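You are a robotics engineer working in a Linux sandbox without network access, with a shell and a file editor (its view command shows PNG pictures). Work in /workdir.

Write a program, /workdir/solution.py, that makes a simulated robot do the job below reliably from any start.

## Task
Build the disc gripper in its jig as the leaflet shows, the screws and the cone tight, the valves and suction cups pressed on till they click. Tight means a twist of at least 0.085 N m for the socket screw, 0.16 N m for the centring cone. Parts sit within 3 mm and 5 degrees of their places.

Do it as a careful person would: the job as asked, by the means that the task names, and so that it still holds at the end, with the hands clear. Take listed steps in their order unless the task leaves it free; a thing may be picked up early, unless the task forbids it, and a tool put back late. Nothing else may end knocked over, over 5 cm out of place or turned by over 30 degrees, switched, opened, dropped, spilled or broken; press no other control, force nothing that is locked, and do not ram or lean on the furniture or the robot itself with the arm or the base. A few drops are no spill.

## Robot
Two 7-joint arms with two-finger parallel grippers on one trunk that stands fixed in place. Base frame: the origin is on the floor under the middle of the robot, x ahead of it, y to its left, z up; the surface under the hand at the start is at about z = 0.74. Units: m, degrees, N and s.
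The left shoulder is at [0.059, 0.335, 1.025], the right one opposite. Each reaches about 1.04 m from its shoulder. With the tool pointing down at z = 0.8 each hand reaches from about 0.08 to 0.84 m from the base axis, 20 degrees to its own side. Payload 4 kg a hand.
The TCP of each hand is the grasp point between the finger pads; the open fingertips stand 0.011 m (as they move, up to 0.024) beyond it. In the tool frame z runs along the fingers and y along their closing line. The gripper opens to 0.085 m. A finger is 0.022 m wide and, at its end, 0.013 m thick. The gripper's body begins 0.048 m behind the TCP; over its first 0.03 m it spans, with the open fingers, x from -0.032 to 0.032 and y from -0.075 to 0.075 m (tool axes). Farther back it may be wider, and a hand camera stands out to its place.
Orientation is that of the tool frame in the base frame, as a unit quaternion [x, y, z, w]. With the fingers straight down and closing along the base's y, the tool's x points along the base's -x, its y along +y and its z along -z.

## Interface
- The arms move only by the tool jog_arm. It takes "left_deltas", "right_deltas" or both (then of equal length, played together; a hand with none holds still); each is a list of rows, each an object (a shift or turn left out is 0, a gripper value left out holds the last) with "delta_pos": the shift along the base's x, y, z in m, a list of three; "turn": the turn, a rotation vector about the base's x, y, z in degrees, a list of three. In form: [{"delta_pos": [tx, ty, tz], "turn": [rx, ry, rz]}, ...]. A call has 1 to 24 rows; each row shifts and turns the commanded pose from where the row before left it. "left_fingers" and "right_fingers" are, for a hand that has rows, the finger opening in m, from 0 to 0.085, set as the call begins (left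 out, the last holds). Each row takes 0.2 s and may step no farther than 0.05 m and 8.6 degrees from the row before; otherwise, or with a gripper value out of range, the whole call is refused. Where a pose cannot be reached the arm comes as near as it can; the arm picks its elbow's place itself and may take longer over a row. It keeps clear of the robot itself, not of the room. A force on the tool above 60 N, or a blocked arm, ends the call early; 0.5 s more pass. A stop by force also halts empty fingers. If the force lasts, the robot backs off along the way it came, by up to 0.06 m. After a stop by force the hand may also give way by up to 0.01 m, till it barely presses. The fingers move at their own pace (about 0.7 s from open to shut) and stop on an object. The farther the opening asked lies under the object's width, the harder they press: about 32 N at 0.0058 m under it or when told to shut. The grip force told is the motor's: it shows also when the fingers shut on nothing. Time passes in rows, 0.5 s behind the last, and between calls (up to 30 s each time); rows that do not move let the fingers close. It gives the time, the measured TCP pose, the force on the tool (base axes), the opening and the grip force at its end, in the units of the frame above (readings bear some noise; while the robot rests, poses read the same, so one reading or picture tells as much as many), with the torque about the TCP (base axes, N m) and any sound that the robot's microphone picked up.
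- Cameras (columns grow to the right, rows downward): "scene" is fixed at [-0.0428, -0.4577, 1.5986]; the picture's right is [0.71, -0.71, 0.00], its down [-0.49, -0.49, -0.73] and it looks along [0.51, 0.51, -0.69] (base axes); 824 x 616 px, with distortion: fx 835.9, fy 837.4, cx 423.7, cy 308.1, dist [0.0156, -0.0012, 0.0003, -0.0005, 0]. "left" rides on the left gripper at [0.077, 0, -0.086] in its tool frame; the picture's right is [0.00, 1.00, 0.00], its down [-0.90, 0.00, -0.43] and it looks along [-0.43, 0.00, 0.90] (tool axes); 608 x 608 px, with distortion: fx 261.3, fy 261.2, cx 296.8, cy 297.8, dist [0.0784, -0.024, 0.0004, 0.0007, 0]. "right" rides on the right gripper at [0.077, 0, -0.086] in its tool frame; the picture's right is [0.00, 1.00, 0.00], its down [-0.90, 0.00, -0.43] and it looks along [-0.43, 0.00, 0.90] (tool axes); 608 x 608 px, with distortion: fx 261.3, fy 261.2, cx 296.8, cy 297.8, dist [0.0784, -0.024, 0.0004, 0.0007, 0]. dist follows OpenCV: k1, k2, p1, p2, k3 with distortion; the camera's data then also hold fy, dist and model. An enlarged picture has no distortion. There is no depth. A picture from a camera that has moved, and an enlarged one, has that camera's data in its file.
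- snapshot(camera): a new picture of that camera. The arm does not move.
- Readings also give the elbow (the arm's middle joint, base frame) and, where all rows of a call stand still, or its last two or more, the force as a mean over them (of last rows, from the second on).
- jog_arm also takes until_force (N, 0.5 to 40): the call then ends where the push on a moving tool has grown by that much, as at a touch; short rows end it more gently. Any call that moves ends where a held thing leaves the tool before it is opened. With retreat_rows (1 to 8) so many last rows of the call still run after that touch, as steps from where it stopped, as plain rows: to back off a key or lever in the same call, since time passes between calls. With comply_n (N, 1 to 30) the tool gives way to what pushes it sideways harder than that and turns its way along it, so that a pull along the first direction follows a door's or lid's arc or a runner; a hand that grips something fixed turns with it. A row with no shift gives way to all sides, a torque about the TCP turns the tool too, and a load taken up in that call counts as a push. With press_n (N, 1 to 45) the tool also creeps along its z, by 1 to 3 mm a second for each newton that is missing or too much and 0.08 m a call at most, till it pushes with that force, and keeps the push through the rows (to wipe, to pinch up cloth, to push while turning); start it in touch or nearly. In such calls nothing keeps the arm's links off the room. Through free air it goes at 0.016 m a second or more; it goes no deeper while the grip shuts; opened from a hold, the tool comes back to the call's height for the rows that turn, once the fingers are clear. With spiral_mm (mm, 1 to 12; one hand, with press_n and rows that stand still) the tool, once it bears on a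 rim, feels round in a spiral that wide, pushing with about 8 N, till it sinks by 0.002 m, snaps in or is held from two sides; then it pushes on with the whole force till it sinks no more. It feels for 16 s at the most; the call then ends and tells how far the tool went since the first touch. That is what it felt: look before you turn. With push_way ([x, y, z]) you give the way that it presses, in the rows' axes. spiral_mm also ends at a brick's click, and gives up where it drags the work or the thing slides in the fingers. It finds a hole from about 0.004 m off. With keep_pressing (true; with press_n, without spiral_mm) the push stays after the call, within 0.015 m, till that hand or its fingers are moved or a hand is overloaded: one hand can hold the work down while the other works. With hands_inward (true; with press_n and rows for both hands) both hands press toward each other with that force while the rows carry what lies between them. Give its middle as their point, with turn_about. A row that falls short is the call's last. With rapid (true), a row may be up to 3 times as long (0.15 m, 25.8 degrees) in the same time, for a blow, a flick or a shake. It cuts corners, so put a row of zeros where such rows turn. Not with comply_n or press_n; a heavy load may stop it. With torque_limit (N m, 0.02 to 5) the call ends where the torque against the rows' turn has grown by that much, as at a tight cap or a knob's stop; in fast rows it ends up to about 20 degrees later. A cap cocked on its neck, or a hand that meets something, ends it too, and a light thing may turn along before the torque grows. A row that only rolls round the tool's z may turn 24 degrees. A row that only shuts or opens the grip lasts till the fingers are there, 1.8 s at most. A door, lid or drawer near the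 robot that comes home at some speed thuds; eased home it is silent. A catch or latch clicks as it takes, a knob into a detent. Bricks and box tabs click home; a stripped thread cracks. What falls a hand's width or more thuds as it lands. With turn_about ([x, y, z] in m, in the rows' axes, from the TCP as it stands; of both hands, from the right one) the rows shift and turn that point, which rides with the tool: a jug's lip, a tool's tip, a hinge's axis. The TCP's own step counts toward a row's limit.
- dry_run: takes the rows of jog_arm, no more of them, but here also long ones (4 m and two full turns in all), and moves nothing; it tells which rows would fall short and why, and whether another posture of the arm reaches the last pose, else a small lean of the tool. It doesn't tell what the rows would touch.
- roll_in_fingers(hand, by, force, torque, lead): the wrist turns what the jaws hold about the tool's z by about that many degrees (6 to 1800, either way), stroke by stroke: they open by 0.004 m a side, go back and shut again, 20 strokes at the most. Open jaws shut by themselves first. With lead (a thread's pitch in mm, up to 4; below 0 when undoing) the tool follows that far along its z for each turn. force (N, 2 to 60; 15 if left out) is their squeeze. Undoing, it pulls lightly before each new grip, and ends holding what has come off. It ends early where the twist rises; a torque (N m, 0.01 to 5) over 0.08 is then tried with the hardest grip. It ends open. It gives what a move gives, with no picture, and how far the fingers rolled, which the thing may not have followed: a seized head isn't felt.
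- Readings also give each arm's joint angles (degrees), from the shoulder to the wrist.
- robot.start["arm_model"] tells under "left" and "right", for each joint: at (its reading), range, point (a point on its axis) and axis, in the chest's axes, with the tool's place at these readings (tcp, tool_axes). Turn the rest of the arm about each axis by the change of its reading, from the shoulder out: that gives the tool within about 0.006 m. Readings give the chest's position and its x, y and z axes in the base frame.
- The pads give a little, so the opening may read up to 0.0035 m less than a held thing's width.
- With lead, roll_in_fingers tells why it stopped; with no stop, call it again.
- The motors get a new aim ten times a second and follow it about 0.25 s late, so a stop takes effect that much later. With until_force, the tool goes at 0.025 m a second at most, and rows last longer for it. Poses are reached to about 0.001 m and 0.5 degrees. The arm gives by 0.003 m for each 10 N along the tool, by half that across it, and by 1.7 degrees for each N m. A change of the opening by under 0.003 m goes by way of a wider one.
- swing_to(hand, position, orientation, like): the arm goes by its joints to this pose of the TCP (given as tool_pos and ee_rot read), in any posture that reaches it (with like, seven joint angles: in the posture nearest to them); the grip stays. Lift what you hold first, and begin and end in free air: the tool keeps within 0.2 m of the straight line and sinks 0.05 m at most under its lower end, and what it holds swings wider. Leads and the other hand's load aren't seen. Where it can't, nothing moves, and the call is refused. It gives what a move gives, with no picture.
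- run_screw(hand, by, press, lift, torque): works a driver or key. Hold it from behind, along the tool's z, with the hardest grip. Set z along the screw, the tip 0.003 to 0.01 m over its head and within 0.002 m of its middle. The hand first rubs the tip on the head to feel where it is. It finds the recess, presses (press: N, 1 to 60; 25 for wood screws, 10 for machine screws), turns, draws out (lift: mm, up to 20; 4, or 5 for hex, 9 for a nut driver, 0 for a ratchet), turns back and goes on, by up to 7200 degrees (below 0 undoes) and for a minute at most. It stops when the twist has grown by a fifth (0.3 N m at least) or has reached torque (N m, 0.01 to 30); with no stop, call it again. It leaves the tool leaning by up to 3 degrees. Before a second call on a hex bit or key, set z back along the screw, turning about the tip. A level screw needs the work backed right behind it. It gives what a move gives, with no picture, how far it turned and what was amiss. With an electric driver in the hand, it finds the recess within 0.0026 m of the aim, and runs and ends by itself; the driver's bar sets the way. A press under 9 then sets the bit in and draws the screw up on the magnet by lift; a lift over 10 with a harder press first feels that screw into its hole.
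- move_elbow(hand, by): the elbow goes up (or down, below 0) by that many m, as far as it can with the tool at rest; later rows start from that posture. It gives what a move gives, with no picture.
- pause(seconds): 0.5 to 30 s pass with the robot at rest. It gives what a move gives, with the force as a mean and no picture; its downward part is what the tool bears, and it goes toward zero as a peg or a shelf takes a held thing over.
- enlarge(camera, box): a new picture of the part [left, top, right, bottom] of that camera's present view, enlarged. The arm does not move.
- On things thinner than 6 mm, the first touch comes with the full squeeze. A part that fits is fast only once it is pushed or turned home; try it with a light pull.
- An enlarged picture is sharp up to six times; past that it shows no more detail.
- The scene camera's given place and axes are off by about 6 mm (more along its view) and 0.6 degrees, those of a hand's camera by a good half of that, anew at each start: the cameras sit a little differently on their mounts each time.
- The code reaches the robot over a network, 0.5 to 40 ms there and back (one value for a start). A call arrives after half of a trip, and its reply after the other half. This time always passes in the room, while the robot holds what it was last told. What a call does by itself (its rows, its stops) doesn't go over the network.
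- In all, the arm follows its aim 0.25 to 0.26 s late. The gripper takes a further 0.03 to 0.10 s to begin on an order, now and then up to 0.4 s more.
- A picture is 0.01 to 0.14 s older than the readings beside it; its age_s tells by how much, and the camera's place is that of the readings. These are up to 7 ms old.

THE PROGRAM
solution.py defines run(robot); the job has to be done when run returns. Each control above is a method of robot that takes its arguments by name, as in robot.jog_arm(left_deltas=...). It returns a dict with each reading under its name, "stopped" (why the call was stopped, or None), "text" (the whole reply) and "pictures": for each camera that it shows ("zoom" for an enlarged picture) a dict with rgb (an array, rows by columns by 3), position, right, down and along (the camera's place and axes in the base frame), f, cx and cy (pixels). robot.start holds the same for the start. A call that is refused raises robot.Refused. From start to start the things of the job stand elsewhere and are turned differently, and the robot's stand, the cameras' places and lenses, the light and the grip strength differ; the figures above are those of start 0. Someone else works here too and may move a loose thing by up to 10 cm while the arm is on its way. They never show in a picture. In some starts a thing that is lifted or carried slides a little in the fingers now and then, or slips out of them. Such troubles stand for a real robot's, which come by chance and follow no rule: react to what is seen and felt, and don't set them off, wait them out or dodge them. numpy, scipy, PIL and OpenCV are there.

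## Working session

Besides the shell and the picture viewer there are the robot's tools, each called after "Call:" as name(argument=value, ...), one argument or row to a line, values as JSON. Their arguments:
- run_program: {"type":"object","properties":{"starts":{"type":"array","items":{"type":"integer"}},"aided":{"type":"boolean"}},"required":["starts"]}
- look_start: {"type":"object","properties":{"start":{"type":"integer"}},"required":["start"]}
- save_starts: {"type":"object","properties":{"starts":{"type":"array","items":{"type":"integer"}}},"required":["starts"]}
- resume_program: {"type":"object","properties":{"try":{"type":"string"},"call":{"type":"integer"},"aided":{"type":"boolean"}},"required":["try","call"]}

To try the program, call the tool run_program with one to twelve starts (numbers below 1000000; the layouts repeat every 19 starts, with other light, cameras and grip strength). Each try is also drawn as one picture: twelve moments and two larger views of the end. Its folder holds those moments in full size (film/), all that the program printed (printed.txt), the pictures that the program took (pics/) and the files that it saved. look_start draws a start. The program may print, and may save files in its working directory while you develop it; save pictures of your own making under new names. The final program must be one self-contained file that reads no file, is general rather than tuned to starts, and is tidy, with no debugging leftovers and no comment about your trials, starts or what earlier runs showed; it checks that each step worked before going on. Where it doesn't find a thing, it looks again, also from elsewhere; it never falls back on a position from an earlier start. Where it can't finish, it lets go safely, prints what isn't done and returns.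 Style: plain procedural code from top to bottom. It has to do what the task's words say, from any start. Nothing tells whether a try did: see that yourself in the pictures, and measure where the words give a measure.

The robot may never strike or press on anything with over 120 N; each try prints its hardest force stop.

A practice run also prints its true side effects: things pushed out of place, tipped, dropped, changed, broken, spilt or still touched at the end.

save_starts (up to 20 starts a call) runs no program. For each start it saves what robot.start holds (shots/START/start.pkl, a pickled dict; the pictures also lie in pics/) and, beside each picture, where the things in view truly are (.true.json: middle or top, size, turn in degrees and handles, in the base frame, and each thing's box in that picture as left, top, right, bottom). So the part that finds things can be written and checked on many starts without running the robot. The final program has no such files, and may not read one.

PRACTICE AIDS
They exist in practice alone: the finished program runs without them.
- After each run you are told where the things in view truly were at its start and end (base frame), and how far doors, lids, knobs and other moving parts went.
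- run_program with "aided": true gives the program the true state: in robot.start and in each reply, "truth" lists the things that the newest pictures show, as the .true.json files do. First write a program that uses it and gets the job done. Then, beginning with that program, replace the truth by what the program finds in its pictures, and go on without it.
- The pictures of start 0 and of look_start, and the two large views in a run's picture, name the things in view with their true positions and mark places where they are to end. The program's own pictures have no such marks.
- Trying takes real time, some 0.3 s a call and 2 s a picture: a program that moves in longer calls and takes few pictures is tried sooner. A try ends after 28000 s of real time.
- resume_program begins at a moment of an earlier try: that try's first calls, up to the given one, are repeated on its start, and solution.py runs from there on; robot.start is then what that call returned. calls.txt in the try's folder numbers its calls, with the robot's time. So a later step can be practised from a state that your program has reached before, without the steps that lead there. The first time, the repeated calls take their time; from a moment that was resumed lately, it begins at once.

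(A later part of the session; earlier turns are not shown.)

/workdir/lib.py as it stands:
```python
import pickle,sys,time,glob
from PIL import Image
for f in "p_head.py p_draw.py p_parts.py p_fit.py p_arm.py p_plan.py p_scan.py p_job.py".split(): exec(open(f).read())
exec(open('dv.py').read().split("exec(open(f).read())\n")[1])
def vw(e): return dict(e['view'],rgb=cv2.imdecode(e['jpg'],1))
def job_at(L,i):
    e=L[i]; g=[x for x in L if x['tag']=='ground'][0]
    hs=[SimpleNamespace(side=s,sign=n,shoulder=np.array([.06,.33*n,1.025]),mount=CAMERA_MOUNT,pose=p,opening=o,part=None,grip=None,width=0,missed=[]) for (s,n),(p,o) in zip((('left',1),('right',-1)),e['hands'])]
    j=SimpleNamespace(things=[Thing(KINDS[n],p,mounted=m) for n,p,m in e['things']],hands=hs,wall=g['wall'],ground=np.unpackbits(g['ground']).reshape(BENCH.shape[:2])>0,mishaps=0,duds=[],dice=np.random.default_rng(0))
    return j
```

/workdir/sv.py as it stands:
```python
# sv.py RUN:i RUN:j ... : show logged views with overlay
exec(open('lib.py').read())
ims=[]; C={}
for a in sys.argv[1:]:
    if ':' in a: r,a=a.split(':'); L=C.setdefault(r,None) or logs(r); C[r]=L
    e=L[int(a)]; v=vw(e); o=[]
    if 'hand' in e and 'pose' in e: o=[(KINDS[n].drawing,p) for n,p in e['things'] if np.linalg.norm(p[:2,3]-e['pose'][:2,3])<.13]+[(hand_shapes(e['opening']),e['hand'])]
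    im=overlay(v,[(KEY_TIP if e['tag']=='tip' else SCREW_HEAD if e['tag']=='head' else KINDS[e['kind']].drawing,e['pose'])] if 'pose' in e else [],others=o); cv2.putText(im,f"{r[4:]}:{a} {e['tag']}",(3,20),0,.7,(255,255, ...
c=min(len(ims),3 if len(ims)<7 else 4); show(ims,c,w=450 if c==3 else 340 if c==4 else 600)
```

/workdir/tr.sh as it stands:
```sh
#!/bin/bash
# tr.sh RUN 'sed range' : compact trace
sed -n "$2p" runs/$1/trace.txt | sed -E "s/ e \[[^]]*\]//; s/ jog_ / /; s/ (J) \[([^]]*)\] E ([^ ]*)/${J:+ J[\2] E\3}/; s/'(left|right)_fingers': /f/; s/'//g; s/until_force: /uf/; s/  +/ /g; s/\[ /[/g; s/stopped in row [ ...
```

```bash
cd /workdir && python3 rep.py 035 | cut -c1-700; W=150 ./tr.sh 035_start69 '/^== spring/,/^== cup/' | grep -v "^#.*\] y.* F \[[^]]*\] o [0-9.]* [0-9.]* $" | cut -c1-150 | head -70
```

```text
035_start69 t=1567.2 scans 12 strokes 16/17 |valve <valve 12 [475.6 -172.6 752. ] tilt 0 head 8 lv 0.74 area 200 1.3> |spring <spring 15 [453.7 18.1 751. ] tilt 0 head 150 lv 0.74 area 184 1.1> |block mblock:17[-4.0,3.0,0.4]0.94 |plate gplate:22[0.7,-0.1,1.9,-0.0,-0.3,-0.2]0.89 |screw mscrew:25[-2.6,4.5,0.2]0.8 gscrew:26[0.1,0.2,-2.9,-0.5,0.4,0.0]0.84 spiral |(r,room 4.2,4.2,lean 12) spiral |key mkey:35[-4.7,1.9,-0.7]0.9 mrack:81[-0.1,4.0,-0.2]0.76 mkey:82[-0.4,-2.7,-3.3]0.94 |cone mcone:83[0.4,3.4,-0.1]0.87 gcone:84[2.4,-0.0,-0.2,-0.2,-0.0,-0.0]0.8 |valve | mplate:95[0.7,-0.5,3.6]0.84 | mvalve:96[-3.8,1.1,0.0]0.87 spiral | |spring mspring:104[3.6,1.5,-3.7]0.73 gspring:105[0.1,0.2,5.6,-0.8,0
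   low: mspring=0.15
035_start70 t=803.0 scans 10 strokes 16/19 |block gblock:12[3.1,0.0,-1.3,-0.1,-0.2,-0.1]0.88 mjig:13[-3.1,1.2,-1.1]0.74 spiral |plate mplate:15[-0.8,-5.9,0.4]0.91 |screw gscrew:20[0.1,-0.3,-1.9,0.9,0.3,-0.0]0.85 spiral |(r,room 4.2,4.2,lean 12) mscrew:24[-2.4,-4.1,-1.6]0.78 spiral mscrew:28[0.7,1.6,-3.2]0.93 |key mkey:29[-4.1,-0.3,-3.4]0.9 mrack:82[1.1,-3.5,-0.7]0.8
   low: mkey=0.55
035_start71 t=1815.2 scans 17 strokes 16/18 |cup <cup 13 [404.6 135.8 751. ] tilt 0 head -6 lv 0.74 area 901 2.2> |spring 
  !!#54 131.5 the spring has slipped from the fingers <spring 16 [524.7 34.8 751. ] tilt 0 head 23 lv 0.74 area 197 1.5> |valve mvalve:18[-3.1,-0.8,0.9]0.85 <valve 19 [373.2 -212.2 752. ] tilt 0 head -110 lv 0.74 area 286 1.0> |block SWING#79 spiral 
  !!#91 227.6 the block does not go in <block 24 [484. -248.3 775. ] tilt 0 head -126 lv 0.74 area 5428 15.3> | |plate gplate:31[2.7,-0.1,-0.3,0.1,-0.3,-0.1]0.89 spiral |screw gscrew:35[0.0,-0.5,-2.3,1.4,0.2,-0.0]0.85 spiral |(r,room 4.2,4.2,lean 12) spiral |key mkey:44[-4.4,-0.2,2.3]0.97 mplate:46[1.0,3.2,0.6]0.88 
  !!#215 565.3 the key has shifted in the fingers handle_77_[_-1.82___0.___105.01] |cone |valve mvalve:109[1.0,5.7,-0.3]0.88 gvalve:110[-0.1,0.0,2.2,-0.2,-0.6,0.0]0.95 | spiral | mvalve:117[-3.3,-1.0,0.6]0.89 gvalve:118[0.0,0.0,-1.9,-0.1,0.0,-0.0]0.94 spiral |(r,room 4.8,4.8,lean 12) |spring 
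  !!#495 1397.5 the spring has slipped from the fingers <spring 126 [424. -433.5 746.6] tilt 90 head -64 lv 0.74 area 271 1.2> | None <=h spring 90 ('right', 3.4, -35, 'left', 0, 'w', np.float64(13.2)) 0.5> <spring 129 [371.4 -211.4 751. ] tilt 0 head -7 lv 0.74 area 192 1.9> | gspring:132[-0.1,0.0,2.6,-0.1,-0.6,0.0]0.77 mplate:133[-1.4,3.1,-2.2]0.73 | mspring:136[1.0,-3.1,0.4]0.61 gspring:137[-0.0,0.1,5.4,-0.2,-0.0,-0.0]0.83 | | |cup mcup:151[0.1,-3.9,2.2]0.92 | gcup:156[-0.0,-0.1,-2.3,0.1,-0.2,0.0]0.93 mplate:158[4.5,5.2,-0.9]0.4 UNSEEN | |
   low: mspring=0.53 mplate=0.4
035_start72 t=1803.5 scans 13 strokes 16/22 SWING#11 |block |plate mplate:16[-0.4,-4.4,0.6]0.91 gplate:17[-3.6,-0.1,-0.4,-0.0,-0.2,-0.4]0.89 |screw mscrew:20[-3.6,1.4,-1.5]0.75 gscrew:21[0.1,1.3,-2.6,-3.7,0.6,0.0]0.82 spiral |(r,room 4.2,4.2,lean 12) mscrew:25[-3.5,2.6,-1.9]0.77 gscrew:26[-1.1,-0.1,-4.6,0.4,-0.7,0.0]0.87 spiral |key mkey:30[-5.4,-3.0,0.2]0.98 handle_31_[__0.84___0.___120.88] handle_32_[__0.91___0.___120.86] handle_33_[__0.85___0.___120.85] 
  !!#122 313.1 the key needs a fresh grip | mkey:37[-0.0,6.1,-2.2]0.95 
  !!#149 381.1 the key has shifted in the fingers handle_46_[_-5.31___0.___107.32] 
  !!#211 541.4 the key has shifted in the fingers handle_65_[_-5.46___0.___111.22] 
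  !!#233 592.9 the key has shifted in the fingers handle_74_[_-2.74___0.___113.12] handle_81_[__2.44___0.___110.26] 
  !!#342 859.5 the key has shifted in the fingers handle_106_[__0.37___0.___115.63] handle_107_[__0.43___0.___115.64] handle_108_[__3.99___0.___113.5_] 
  !!#355 880.8 the key needs a fresh grip | mkey:112[1.3,-3.5,-3.3]0.95 mkey:123[-0.9,3.4,-1.4]0.96 |cone |valve mvalve:129[1.0,5.3,-0.5]0.85 gvalve:130[-1.5,0.0,10.7,0.0,-7.0,0.0]0.93 UNSEEN 
  !!#428 1162.3 the valve has shifted in the fingers <valve 131 [451.2 112.6 752. ] tilt 0 head -76 lv 0.74 area 319 1.6> | gvalve:134[0.0,-0.1,2.6,0.2,0.2,0.0]0.91 | | mvalve:141[0.2,3.8,0.0]0.82 gvalve:142[0.0,-0.0,-2.3,0.3,0.2,0.0]0.93 spiral |(l,room 2.2,2.2,lean 24) gvalve:146[1.7,0.1,-3.9,0.0,0.1,-0.0]0.93 |spring mspring:149[1.3,-6.0,-2.5]0.68 gspring:150[0.0,-0.2,5.0,0.2,0.1,-0.0]0.75 spiral mspring:153[3.8,0.7,0.7]0.58 | | 
  !!#563 1511.4 the spring has slipped from the fingers 
  !!#565 1514.2 the right arm was stopped: stopped in row 2 (right hand): the held thing left the tool; the commanded pose is now the measured one <spring 162 [704.7 -209.2 751. ] tilt 0 head 6 lv 0.74 area 135 0.5> | mspring:164[0.2,-2.7,-3.2]0.69 spiral mspring:168[3.2,0.9,-0.7]0.6 | SWING#593 gspring:170[0.1,-0.1,-1.9,-0.5,0.3,-0.0]0.7 |cup gcup:175[-0.0,-0.0,-4.3,0.1,-0.2,0.0]0.93 | | gcup:183[-0.1,-0.0,2.3,0.0,-0.4,0.0]0.95 spiral | SWING#691
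   low: tip=0.62 mspring=0.49
035_start73 t=1977.9 scans 18 strokes 16/21 SWING#8 |cup(l,room 1.5,1.5,lean 0) <cup 12 [514.3 -97.4 751. ] tilt 0 head -8 lv 0.74 area 872 1.2> |valve <valve 15 [522.8 151.9 752. ] tilt 0 head -61 lv 0.74 area 201 1.1> |block |plate |screw spiral |(r,room 2.8,2.8,lean 12) spiral |key mkey:35[-3.7,-5.3,-0.4]0.87 
  !!#192 516.5 the key has shifted in the fingers 
  !!#214 569.3 the key has shifted in the fingers handle_61_[__4.73___0.___106.85] handle_71_[__4.05___0.___106.52] 
  !!#291 765.0 the key has shifted in the fingers handle_84_[__8.26___0.___112.63] 
  !!#311 812.5 the key has shifted in the fingers handle_92_[_11.71___0.___119.34] handle_93_[_11.72___0.___119.36] handle_94_[_12.79___0.___124.03] mrack:96[0.8,-3.6,0.7]0.83 mkey:97[-0.4,5.9,-3.3]0.99 
  !!#325 838.9 the key needs a fresh grip | |cone 
  !!#398 1013.4 the cone has slipped from the fingers <cone 117 [627.9 347.9 753.5] tilt 127 head 109 lv 0.74 area 2091 1.9> | None <=h cone 127 ('left', 45.3, 0, 'left', 90, 'w', np.float64(37.6)) 0.3> <=h cone 90 ('right', 6.4, -35, 'left', 0, 'w', np.float64(37.6)) 0.5> <cone 120 [531.9 -196.6 758.8] tilt 90 head -11 lv 0.74 area 1528 2.0> | None <=h cone 90 ('right', 4.2, -35, 'left', 0, 'w', np.float64(37.6)) 0.4> <cone 123 [529.5 -192.5 773. ] tilt 0 head 84 lv 0.74 area 1594 1.9> | |valve 
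  !!#464 1298.8 the valve has slipped from the fingers <valve 131 [661.8 495.3 747.5] tilt 90 head 62 lv 0.74 area 774 0.6> | None <=h valve 90 ('left', 37.2, 0, 'left', 90, 'w', np.float64(15.1)) 0.2> <=h valve 90 ('left', 20.9, -35, 'left', 0, 'w', np.float64(15.1)) 1.1> <valve 134 [501.7 90. 747.5] tilt 90 head -150 lv 0.74 area 377 1.6> | None <=h valve 90 ('right', 20.8, -35, 'left', 0, 'w', np.float64(15.1)) 0.4> <valve 137 [500.5 90.1 752. ] tilt 0 head -49 lv 0.74 area 329 2.5> | gvalve:140[-0.0,-0.1,2.0,0.3,-0.0,0.0]0.95 | SWING#525 | spiral | |spring mspring:159[-0.9,1.4,-3.2]0.66 | | mspring:169[-0.4,0.5,-3.2]0.67 |(r,room 3.8,3.8,lean 12) gspring:171[0.9,-0.0,-4.9,-0.3,-0.6,-0.0]
   low: tip=0.64 mcone=0.53 mspring=0.45
035_start74 t=2241.5 scans 21 strokes 17/23 |valve <valve 13 [415.6 -172.7 752. ] tilt 0 head 142 lv 0.74 area 292 1.0> |block gblock:16[-0.5,0.2,-0.5,-0.4,-0.0,-4.7]0.87 |plate SWING#64 gplate:20[0.5,-0.1,3.3,-0.1,-0.1,2.1]0.88 spiral |screw spiral |(r,room 4.2,4.2,lean 12) gscrew:29[0.4,-0.7,2.0,2.1,-0.2,0.0]0.88 spiral |key mkey:33[-3.3,0.5,-0.1]0.91 
  !!#155 408.2 the key has shifted in the fingers handle_44_[_-6.53___0.___110.34] 
  !!#184 483.8 the key has shifted in the fingers handle_54_[__1.14___0.___119.8_] handle_55_[__1.15___0.___119.79] handle_56_[__5.61___0.___118.22] spiral mkey:59[5.3,0.9,-1.9]0.47 
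  !!#198 512.7 the key needs a fresh grip | mkey:60[-0.7,1.3,-3.1]0.88 
  !!#216 557.6 the key has shifted in the fingers handle_67_[_-1.32___0.___114.77] handle_81_[__2.89___0.___113.45] 
  !!#313 809.6 the key has shifted in the fingers handle_95_[__2.99___0.___116.44] handle_96_[__2.96___0.___116.44] handle_97_[__3.23___0.___116.63] mkey:100[-0.2,0.9,-4.8]0.87 
  !!#327 835.9 the key needs a fresh grip | mkey:101[-0.5,4.8,-2.1]0.99 handle_102_[_-4.62___0.___105.49] handle_118_[_-4.32___0.___105.08] handle_119_[_-5.55___0.___105.81] |cone 
  !!#414 1047.2 the cone has slipped from the fingers <cone 124 [529.3 353.8 758.8] tilt 90 head -42 lv 0.74 area 1976 2.1> | None <=h cone 90 ('left', 29.2, -35, 'left', 0, 'w', np.float64(37.6)) 0.2> <cone 127 [430.9 194.4 773. ] tilt 0 head 76 lv 0.74 area 1877 1.8> | gcone:130[-1.0,0.4,2.2,-0.5,0.7,-0.0]0.7 |valve gvalve:135[0.0,-0.0,2.9,0.1,0.0,0.0]0.98 | | | |spring | mspring:155[2.1,-1.3,-3.6]0.73 gspring:156[-0.2,-0.1,7.2,-0.7,-0.9,0.0]0.74 UNSEEN 
  !!#560 1553.7 the spring has shifted in the fingers <spring 157 [436.9 -162. 751. ] tilt 0 head 116 lv 0.74 area 212 1.1> | | mspring:164[3.2,-2.6,-2.1]0.7 | |cup gcup:175[0.0,0.3,-1.9,-1.3,0.0,-0.0]0.94 mplate:177[1.7,1.4,-0.3]0.53 UNSEEN | mplate:181[-0.2,-0.7,0.6]0.65 UNSEEN | |(l,room 12.2,12.2,lean 12) p30 p40 
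  !!#705 1907.3 the cup does not click home <cup 190 [455.9 -124.5 753. ] tilt 90 head 46 lv 0.74 area 708 1.9> | None <=h cup 90 ('left', 17.3, 0, 'left', 90, 'w', np.float64(26.0)) 0.4> <=h cup 90 ('right', 24.6, 0, 'left', 90, 'w', np.float64(22.4)) 0.6> <=h cup 90 ('left', 18.3, 0, 'left', 90, 'w', np.float64(26.0)) 0.7> <=h cup 90 ('right', 18.6, 0, 'left', 90, 'w', np.float64(26.0)) 0.6> <=h cup 90 ('right', 3.9, -35, 'left', 0, 'w', np.float64(26.0)) 0.8> <cup 193 [452.5 -128.1 753. ] tilt 90 head 0 lv 0.74 area 685 1.8> | None <=h cup 90 ('right', 4.3, -35, 'left', 0, 'w', np.float64(26.0)) 0.6> <cup 196 [451.7 -126.1 751. ] tilt 0 head -95 lv 0.74 area 1033 2.1> | gcup:199[-0.0,0.1,
  !!#767 2073.8 the cup does not click home <cup 202 [469.2 -81.5 753. ] tilt 90 head -122 lv 0.74 area 957 3.1> | None <=h cup 90 ('right', 5.0, -35, 'left', 90, 'w', np.float64(22.4)) 0.5> <=h cup 90 ('right', 17.0, 0, 'left', 90, 'w', np.float64(25.6)) 0.6> <=h cup 90 ('left', 29.1, -35, 'left', 0, 'w', np.float64(25.6)) 0.9> <cup 205 [451. -130.7 753. ] tilt 90 head 179 lv 0.74 area 712 2.1> | None <=h cup 90 ('left', 28.7, -35, 'left', 0, 'w', np.float64(26.0)) 0.8> <cup 208 [434.4 163.1 751. ] tilt 0 head -78 lv 0.74 area 1047 2.1> |
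   low: mplate=0.53 mkey=0.47 tip=0.62 head=0.64 mspring=0.53 mcup=0.51
== spring (right, 3.0, 3.0, 0) 0.5
 measure spring 14 [-1.8 -0.1 -2.5 -0. 0. 0. ] [523.1 -45.1 740. ] 0.62 
#50 125.6 r {uf3} [523.1 -45.1 763.7] y-270 F [0.1, -0.5, 1.3] o 0.0267 0.1 [TOUCH]
#56 143.0 r {uf4} [457.5 17.5 768.6] y-15 F [-0.1, 0.2, 1.1] o 0.014 37.5 [TOUCH]
 anyhow spring 15 [453.7 18.1 751. ] tilt 0 head 150 lv 0.74 area 184 1.1
 scan 16 1.6 + [(spring, 454, 18, 740, 0)] - [] cut 0
== block (left, 6.9, 6.9, 0) 0.3
 measure block 17 [-4. 3. 0.4 -0.1 0.2 0.5] [580.1 167.5 740.4] 0.94 
 grip block 18 [0.2 0. 1.1 0. -0.1 -0.2] [0.2 0. 42.1] 0.88 
 measure jig 19 [-1.8 0.4 -0.5 0.1 0.2 -0.2] [565.8 19.8 740. ] 0.7 
 depth [0. -0. -4. 0. -0. -0.]
 measure block 20 [1.1 1.5 -0.6 0. -0. -0. ] [567. 21.2 764.4] 0.91 
CHECKPOINT plate 76
== plate (left, 25.4, 25.4, 0) 0.0
 measure plate 21 [-0.3 2.1 2.7 0. -0. -0.2] [710.1 417.3 742.7] 0.91 
#81 200.5 l {uf3} [710.1 417.4 752.5] y88 F [-0.3, 0.6, 0.0] o 0.0807 0.0 [TOUCH]
 grip plate 22 [0.7 -0.1 1.9 -0. -0.3 -0.2] [0.7 -0.1 20.4] 0.89 
 measure block 23 [-0. -0.9 1.1 -0.1 -0.1 -0.2] [567. 20.3 765.6] 0.96 
#89 222.6 l {uf8} [567.7 20.4 824.4] y-0 F [0.1, -0.1, -1.9] o 0.0678 37.8 [TOUCH]
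 depth [-0. 0. 0.5 -0. 0. 0. ]
 measure plate 24 [0.5 -0.6 -0.2 -0. -0.1 -0.1] [567.5 19.7 803.4] 0.88 
CHECKPOINT screw 92
== screw (right, 2.0, 2.0, 0) 0.2
 measure screw 25 [-2.6 4.5 0.2 0. 0. -0. ] [686.7 -168.5 764. ] 0.8 
#98 243.6 r {uf3} [686.7 -168.5 795.8] y-90 F [-2.0, 0.5, 0.8] o 0.0227 0.0 [TOUCH]
 grip screw 26 [0.1 0.2 -2.9 -0.5 0.4 0. ] [-3.2 0.2 37.4] 0.84 
 measure plate 27 [1.6 0.7 -2. 0. 0. -0.2] [569.1 20.4 801.4] 0.89 
 measure plate 28 [0.4 -1. 0.3 -0. -0. 0.1] [569.5 19.4 801.8] 0.89 
#109 271.2 r {uf4} [569.5 38.3 843.5] y-270 F [-0.5, -0.1, 0.2] o 0.0096 37.9 [TOUCH]
#110 279.2 r {press_n: 8, spiral_mm: 4} [566.3 36.1 835.5] y-271 F [0.6, 1.0, -0.2] o 0.0096 37.8 [went: [-0.0029, -0.0012, 0.0001], it sank and bears
 depth [-3.2 -2.2 2.9 0.9 -1. -0.6]
 measure screw 29 [-1.2 0.8 -0.3 0. -0. 0. ] [568.4 39. 800.1] 0.91 
== screw (right, 4.2, 4.2, 12) 0.3
 measure screw 30 [-1.3 1.4 -0.9 0. 0. 0. ] [688. -210.9 764. ] 0.83 
#119 296.3 r {uf3} [688. -208. 797.6] y-90 F [0.5, 0.1, 0.3] o 0.0237 0.2 [TOUCH]
 grip screw 31 [0.1 0.6 0.6 -1.8 -0.3 0. ] [4.8 0.6 37.1] 0.9 
 measure plate 32 [-0.1 -0.4 0.7 0. 0. 0.1] [569.4 19. 802.5] 0.89 
 measure plate 33 [-1.3 0.6 1.1 0.1 -0. 0.1] [568. 19.6 803.6] 0.89 
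#129 318.9 r {uf4} [568.5 3.3 846.8] y-90 F [-0.5, 0.6, 0.5] o 0.0103 38.1 [TOUCH]
#130 325.3 r {press_n: 8, spiral_mm: 4} [567.8 0.9 837.2] y-91 F [0.4, 0.1, 0.3] o 0.0099 38.0 [went: [-0.0008, -0.003, -0.0097], it sank and bears ag
 depth [-0.7 -2.5 -1.9 0.4 -1.2 -0.1]
 measure screw 34 [-1.5 -0.6 -2.2 0.1 0. -0. ] [566.5 1.4 801.9] 0.82 
CHECKPOINT key 133
== key (right, 50.0, 50.0, 0) 0.0
 measure key 35 [-4.7 1.9 -0.7 0. -0. 0.1] [684.5 -275.9 765. ] 0.9 
 handle 36 [-3.34 0. 100.18] 
 measure plate 37 [-1.1 1.2 -2. -0.1 -0.1 0.2] [566.9 20.8 801.6] 0.89 
 tip 38 [-1.65 -0.81 100.22] 0.89
#147 364.8 r {uf4} [585.6 -1.3 810.7] y-5 F [-0.4, 0.0, 1.3] o 0.0157 38.1 [TOUCH]
 measure plate 39 [-1.2 -1.1 0.8 -0.1 -0. 0.2] [565.8 19.7 802.4] 0.89 
 tip 40 [-1.7 -0.43 100.41] 0.93
 head 41 [-0.5 0.5 0. -0.1 0. 4.8] [566. 1.9 823.8] 0.85
 tip 42 [-1.84 -0.06 100.41] 0.92
 head 43 [1.3 -1.8 -0. 0. 0. -49. ] [567.3 0.1 822.2] 0.85
 tip 44 [-1.88 -0.03 100.41] 0.92
 head 45 [-0.5 1. -0. 0. 0. -52.8] [566.8 1.1 821.4] 0.87
 tip 46 [-1.91 -0.04 100.43] 0.93
 head 47 [-0. 0.7 -0. 0. 0. -50.3] [566.8 1.8 820.6] 0.82
 tip 48 [-1.89 -0.01 100.43] 0.93
 head 49 [0.2 0.7 -0. 0. 0. 0.2] [567. 2.5 820.6] 0.87
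 tip 50 [-1.89 0.05 100.43] 0.93
 head 51 [1.1 -1. -0. 0. 0. -51.6] [568.1 1.5 819.9] 0.82
 tip 52 [-1.89 -0. 100.43] 0.92
 head 53 [0.2 -0.9 -0. 0. 0. -49.2] [568.3 0.6 818.9] 0.83
 tip 54 [-1.89 0.04 100.43] 0.93
 head 55 [-0.4 -0.7 0. 0. 0. -49.6] [567.9 -0.1 817.6] 0.81
 tip 56 [-1.95 -0.01 100.43] 0.92
 head 57 [-0.2 1.2 -0. 0. 0. -49.3] [567.7 1.2 816.7] 0.82
#222 571.8 r {torque_limit: 0.1} [567.4 2. 812.7] y-47 F [1.0, -0.4, 1.0] o 0.0157 37.9 [the torque grew by the amount asked; ]
 handle 58 [-1.37 0. 100.51] 
```

```bash
cd /workdir && grep -n "head\|measure\|grip\|depth\| tip" runs/035_start70/trace.txt | tail -42 | cut -c1-130; W=170 ./tr.sh 035_start70 '/^#28[0-9]/,/^#298/' T
```

```text
166:  tip 42 [ -1.81   0.01 102.5 ] 0.91
167:  head 43 [  0.2   0.4  -0.    0.    0.  -51.5] [567.   39.5 822.4] 0.8
176:  tip 44 [ -1.83   0.02 102.5 ] 0.92
177:  head 45 [  0.4   0.6  -0.    0.    0.  -50.3] [567.4  40.1 820.9] 0.79
186:  tip 46 [ -1.84  -0.   102.49] 0.92
187:  head 47 [  0.6  -0.8  -0.    0.    0.  -50.8] [568.   39.3 819.2] 0.74
196:  tip 48 [ -1.83  -0.04 102.49] 0.93
197:  head 49 [ -0.7   0.6  -0.    0.    0.  -50.8] [567.3  39.9 818.3] 0.78
206:  tip 50 [ -1.85  -0.03 102.49] 0.93
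207:  head 51 [  0.3  -1.2  -0.    0.    0.  -49.8] [567.7  38.7 817.6] 0.76
210:#189 520.3 r jog_ {'torque_limit': 0.1} [568.1  38.7 813. ] y-95 e [0. 0. 0.] F [1.4, 0.5, -0.1] T [0.02, -0.06, 0.02] J [36, 
218:  measure plate 53 [ 0.5 -0.2 -0.6 -0.  -0.1 -1.1] [568.3  19.8 802.1] 0.88 
219:  tip 54 [ -2.36   0.14 103.64] 0.83
222:  measure plate 55 [-0.3 -1.1  0.4 -0.  -0.   0.3] [568.1  18.7 802.5] 0.89 
225:  tip 56 [ -1.96   0.02 102.67] 0.95
227:  tip 57 [ -1.95   0.02 102.67] 0.93
228:  head 58 [ -0.6  -1.4  -0.   -0.1   0.1 165.3] [568.1   0.4 822.6] 0.74
237:  tip 59 [ -1.99  -0.02 102.67] 0.92
238:  head 60 [ -0.1   0.9  -0.    0.    0.  -52.3] [567.9   1.3 822.7] 0.75
247:  tip 61 [ -2.01  -0.02 102.67] 0.91
248:  head 62 [ -0.1  -0.3  -0.    0.    0.  -48.7] [567.8   1.  821.6] 0.76
253:  tip 63 [ -2.     0.02 102.67] 0.91
254:  head 64 [ 0.2 -0.6 -0.   0.   0.  -0.2] [568.    0.4 821.6] 0.75
263:  tip 65 [ -2.01  -0.02 102.67] 0.92
264:  head 66 [  -1.1    0.3   -0.    -0.    -0.  -108.1] [566.9   0.6 821. ] 0.8
273:  tip 67 [ -2.03  -0.04 102.67] 0.93
274:  head 68 [  1.    0.9  -0.    0.    0.  -48.4] [567.9   1.5 820.3] 0.78
283:  tip 69 [ -2.05   0.   102.67] 0.92
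284:  head 70 [  0.5  -0.5  -0.    0.    0.  -49.9] [568.4   1.1 819.3] 0.77
293:  tip 71 [ -2.09   0.02 102.7 ] 0.93
295:  tip 72 [ -2.09   0.02 102.7 ] 0.92
296:  head 73 [ -0.7  -0.6  -0.    0.    0.  -46.3] [567.7   0.5 819.1] 0.75
301:  tip 74 [ -2.09   0.01 102.7 ] 0.92
302:  head 75 [-0.6  0.1 -0.   0.   0.  -2. ] [567.1   0.5 819.1] 0.76
311:  tip 76 [ -1.99   0.   102.7 ] 0.91
313:  tip 77 [ -1.99   0.01 102.7 ] 0.92
314:  head 78 [  -0.2    0.    -0.    -0.    -0.  -107.5] [566.9   0.6 819.4] 0.77
318:#287 768.6 r jog_ {'torque_limit': 0.1} [567.4   1.2 812.8] y-246 e [0. 0. 0.] F [0.2, 0.1, 0.4] T [0.02, -0.01, 0.01] J [54, 
328:  tip 81 [ -1.96   0.04 102.36] 0.89
329:  measure rack 82 [ 1.1 -3.5 -0.7  0.1  0.  -0.1] [ 689.9 -276.3  739.3] 0.8 
333:  depth [-0.   0.1 -4.   0.2  0.1 -0. ]
336:  measure key 83 [-1.4 -1.2 -0.4 -0.  -0.   0.1] [ 688.5 -277.7  764.3] 0.55 
#280 752.8 r [574.6 3.5 823.3] y22 F [0.0, 0.1, -1.0] T [0.02, 0.01, 0.0] o 0.0155 34.0 
 tip 76 [-1.99 0. 102.7 ] 0.91
#282 756.0 r [574.2 -2.9 823.3] y-26 F [-0.1, -0.3, -0.4] T [-0.01, -0.03, -0.01] o 0.0155 33.3 
 tip 77 [-1.99 0.01 102.7 ] 0.92
 head 78 [-0.2 0. -0. -0. -0. -107.5] [566.9 0.6 819.4] 0.77
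#284 758.2 r [566.8 0.8 822.4] y-26 F [0.2, -0.6, -0.7] T [-0.01, 0.0, 0.01] o 0.0155 33.9 
#285 760.9 r [566.8 0.8 814. ] y-26 F [0.4, -0.1, 4.3] T [-0.02, 0.01, 0.01] o 0.0155 33.7 
#286 766.6 r {torque_limit: 0.1} [566.9 0.6 813.5] y-203 F [1.5, 1.1, -0.4] T [0.15, -0.08, -0.02] o 0.0155 33.7 
#287 768.6 r {torque_limit: 0.1} [567.4 1.2 812.8] y-246 F [0.2, 0.1, 0.4] T [0.02, -0.01, 0.01] o 0.0155 33.5 [the torque grew by the amount asked; ]
#288 769.9 r [567.7 1.3 812.8] y-249 F [0.0, -0.2, -0.1] T [0.06, 0.02, 0.09] o 0.0155 33.9 
#289 771.2 r [567.6 1.4 812.8] y-252 F [0.5, 0.0, -0.6] T [0.04, 0.03, 0.16] o 0.0155 33.4 
#290 772.0 r [567.6 1.4 812.7] y-248 F [-1.3, -0.1, 2.2] T [0.01, -0.02, 0.0] o 0.0155 33.9 
#291 773.5 r [567.4 1.4 822.6] y-248 F [0.0, -0.2, -0.3] T [0.01, 0.02, -0.04] o 0.0155 33.4 
#292 775.4 r [567.4 1.3 867.8] y-248 F [-0.3, -0.1, -0.3] T [0.01, -0.01, -0.02] o 0.0155 34.0 
#293 776.4 l [400. 530. 980.1] y75 F [0.8, 0.2, 0.6] T [0.04, 0.02, 0.0] o 0.0765 0.0 
 handle 79 [0.3 0. 102.63] 
#295 780.6 r [688.7 -272.6 820.1] y-270 F [0.4, -0.9, 0.0] T [0.0, -0.03, -0.01] o 0.0155 33.7 
 handle 80 [1.64 0. 102.31] 
 tip 81 [-1.96 0.04 102.36] 0.89
 measure rack 82 [1.1 -3.5 -0.7 0.1 0. -0.1] [689.9 -276.3 739.3] 0.8 
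#299 783.2 r [690. -276.5 819.3] y-270 F [0.0, -0.2, 0.0] T [0.03, -0.02, 0.02] o 0.0155 34.3 
#300 788.5 r {uf8} [689.6 -276.1 773. ] y-270 F [-1.2, 0.9, -0.5] T [0.2, 0.15, 0.01] o 0.0155 33.8 
#301 790.6 r {uf8} [689.6 -275.9 760.2] y-270 F [-3.8, 0.8, 6.6] T [0.18, 0.36, -0.01] o 0.0155 33.9 
 depth [-0. 0.1 -4. 0.2 0.1 -0. ]
#302 792.8 r {f0.024} [689.9 -276.4 862.6] y-270 F [-0.1, 0.0, 0.2] T [0.0, -0.01, -0.01] o 0.0245 0.0 
#303 794.5 r [689.9 -276.4 907.7] y-270 F [0.7, 0.0, 0.1] T [-0.01, 0.04, -0.01] o 0.0245 0.0 
 measure key 83 [-1.4 -1.2 -0.4 -0. -0. 0.1] [688.5 -277.7 764.3] 0.55 
#305 801.5 r [440.6 -494.5 971.7] y-102 F [0.4, 0.4, 0.6] T [0.02, 0.01, -0.02] o 0.0245 0.1 
#306 803.0 r [400. -530. 980.1] y-75 F [-0.1, -0.5, 0.4] T [-0.01, 0.01, 0.0] o 0.0245 0.1 
```

```bash
cd /workdir && W=190 ./tr.sh 035_start69 '/^CHECKPOINT spring/,/^CHECKPOINT cup/' | grep -v "^#.*\] y.* F \[[^]]*\] o [0-9.]* [0-9.]* $" | cut -c1-190 | head -60
```

```text
CHECKPOINT spring 419
== spring (right, 4.3, 4.3, 0) 2.9
 measure spring 104 [3.6 1.5 -3.7 0. 0. -0. ] [559. -292.9 740. ] 0.73 
#425 1189.5 r {uf3} [559. -292.9 763.3] y-30 F [0.6, 0.3, 0.0] o 0.0268 0.0 [TOUCH]
 grip spring 105 [0.1 0.2 5.6 -0.8 0.4 0. ] [-3.2 0.2 38.6] 0.71 
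 measure plate 106 [-1.1 -2.1 0.9 -0. 0. 0.3] [568.2 18.8 803.2] 0.91 
 measure plate 107 [-1.1 1.5 -1.1 0.1 -0. 0.2] [567. 20.3 802.1] 0.93 
#435 1215.6 r {uf4} [619.9 -31. 866.5] y-29 F [-0.3, -0.7, 1.7] o 0.0131 37.8 [TOUCH]
 depth [0. -0. 22.6 -0. -0. 0. ]
 measure spring 108 [-3.8 -3.1 1.2 -0. 0. -0. ] [620. -31.3 810.3] 0.15 UNSEEN
 measure plate 109 [1.3 -0.2 0.2 0.1 0. -1.2] [568.3 20.1 802.3] 0.92 
 measure spring 110 [0.2 -1.1 -2.1 -0. -0. 0. ] [620.3 -33. 810.4] 0.47 
== spring (left, 4.3, 4.3, 0) 1.7
 measure spring 111 [2.4 -1.3 -2.4 -0. 0. 0. ] [431.9 -251.1 740. ] 0.72 
#447 1246.1 l {uf3} [431.9 -251.1 763.2] y-15 F [-0.4, 0.7, 0.0] o 0.0262 0.1 [TOUCH]
 grip spring 112 [-0.1 0.1 0. -0.5 -0.5 0. ] [-0.9 0.1 29.2] 0.84 
 measure plate 113 [0.2 -0.3 0.7 -0. 0. -0. ] [568.4 19.8 803. ] 0.92 
 measure plate 114 [-2.4 -0.3 0.1 0. -0.1 0. ] [566. 19.5 803.1] 0.89 
#457 1277.3 l {uf4} [514.2 72.4 836.8] y-16 F [0.8, -0.2, 1.6] o 0.0143 37.8 [TOUCH]
 depth [0. -0. -2.1 0. 0. -0. ]
 measure spring 115 [0.2 0.6 0. 0. -0. -0. ] [514.3 72.9 810.9] 0.69 
== spring (right, 4.3, 4.3, 0) 0.4
 measure spring 116 [6. -0.9 -3.1 -0. -0. 0. ] [458.2 17.3 740. ] 0.74 
#466 1295.0 r {uf3} [458.2 17.3 764.6] y0 F [0.3, 0.4, 0.9] o 0.0264 0.0 [TOUCH]
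 grip spring 117 [-0.3 -0.1 2.8 -0.3 -1.4 -0. ] [-1.9 -0.1 33.2] 0.72 
 measure plate 118 [1.9 1.3 1. 0. 0.1 -0.1] [567.9 20.7 804.1] 0.88 
 measure plate 119 [-0.7 -2.2 -1.1 0. 0.1 -0. ] [567.3 18.5 803. ] 0.9 
 depth [0. 0.1 -4. 0.1 0.1 -0. ]
 measure spring 120 [1.2 -0.6 -0.3 -0. 0. -0. ] [515.5 -33.8 811. ] 0.78 
== spring (right, 4.3, 4.3, 0) 0.1
 measure spring 121 [-3.1 1.9 -1.8 0. 0. 0. ] [551.8 -395.3 740. ] 0.73 
#485 1338.3 r {uf3} [551.8 -395.3 764.5] y-165 F [0.4, -0.6, -0.1] o 0.0261 0.0 [TOUCH]
 grip spring 122 [-0. 0.1 1.5 -0.2 -0.2 0. ] [-0.2 0.1 29.8] 0.8 
 measure plate 123 [-0.2 1.9 -0.4 0.1 0. 0.1] [567. 20.4 802.5] 0.93 
 measure plate 124 [1.3 -2.5 -0.5 0.1 0.1 0.1] [568.4 17.9 802. ] 0.87 
#496 1374.2 r {uf4} [621. 69.9 838.2] y-165 F [0.4, -0.4, 1.2] o 0.0145 37.7 [TOUCH]
 depth [-0. 0. -1.3 -0. -0. -0. ]
 measure spring 125 [-1.5 -0.5 -1.9 0. -0. 0. ] [620.5 69.6 810. ] 0.61 
CHECKPOINT cup 499
```

```bash
cd /workdir && python3 sv.py 035_start69:104 105 107 108 110 115; W=190 ./tr.sh 035_start69 '/^#42[4-9]/,/^#439/' | head -22;  grep -h -B1 -A0 "measure spring" runs/035*/trace.txt | grep depth | awk '{print $0}' | sed 's/  */ /g' | cut -c1-40 | tr '\n' ';'
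```

```text
#424 1186.9 r {uf6} [558.9 -293. 768. ] y-30 F [0.0, 1.3, -0.6] o 0.0268 0.1 
#425 1189.5 r {uf3} [559. -292.9 763.3] y-30 F [0.6, 0.3, 0.0] o 0.0268 0.0 [TOUCH]
#426 1190.2 r [558.9 -292.6 767.7] y-30 F [-0.1, 0.3, -1.1] o 0.0268 0.0 
#427 1192.1 r {f0.0} [558.9 -292.6 767.7] y-30 F [0.6, -0.7, 0.4] o 0.0131 37.9 
#428 1194.1 r [559. -292.3 812.9] y-30 F [-0.9, 0.3, 0.5] o 0.0131 37.8 
#429 1198.5 r [665. -55.7 893.3] y-30 F [0.8, -0.1, 0.4] o 0.0131 37.5 
 grip spring 105 [0.1 0.2 5.6 -0.8 0.4 0. ] [-3.2 0.2 38.6] 0.71 
 measure plate 106 [-1.1 -2.1 0.9 -0. 0. 0.3] [568.2 18.8 803.2] 0.91 
#432 1206.2 r [620.9 -32.7 882.1] y-29 F [0.2, -0.2, 0.1] o 0.0131 38.1 
 measure plate 107 [-1.1 1.5 -1.1 0.1 -0. 0.2] [567. 20.3 802.1] 0.93 
#434 1213.0 r [619.9 -31. 880.9] y-29 F [-0.5, -0.2, 0.8] o 0.0131 37.7 
#435 1215.6 r {uf4} [619.9 -31. 866.5] y-29 F [-0.3, -0.7, 1.7] o 0.0131 37.8 [TOUCH]
 depth [0. -0. 22.6 -0. -0. 0. ]
#436 1217.3 r {f0.0217} [619.9 -31. 866.5] y-29 F [-0.3, 0.2, 0.8] o 0.0211 0.0 
#437 1219.1 r [620.4 -31.4 912.3] y-29 F [0.2, 0.4, 0.2] o 0.0213 0.1 
 measure spring 108 [-3.8 -3.1 1.2 -0. 0. -0. ] [620. -31.3 810.3] 0.15 UNSEEN
#439 1222.1 r [620.3 -31.4 927.3] y-79 F [-1.1, 0.1, -0.6] o 0.0213 0.0 
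```

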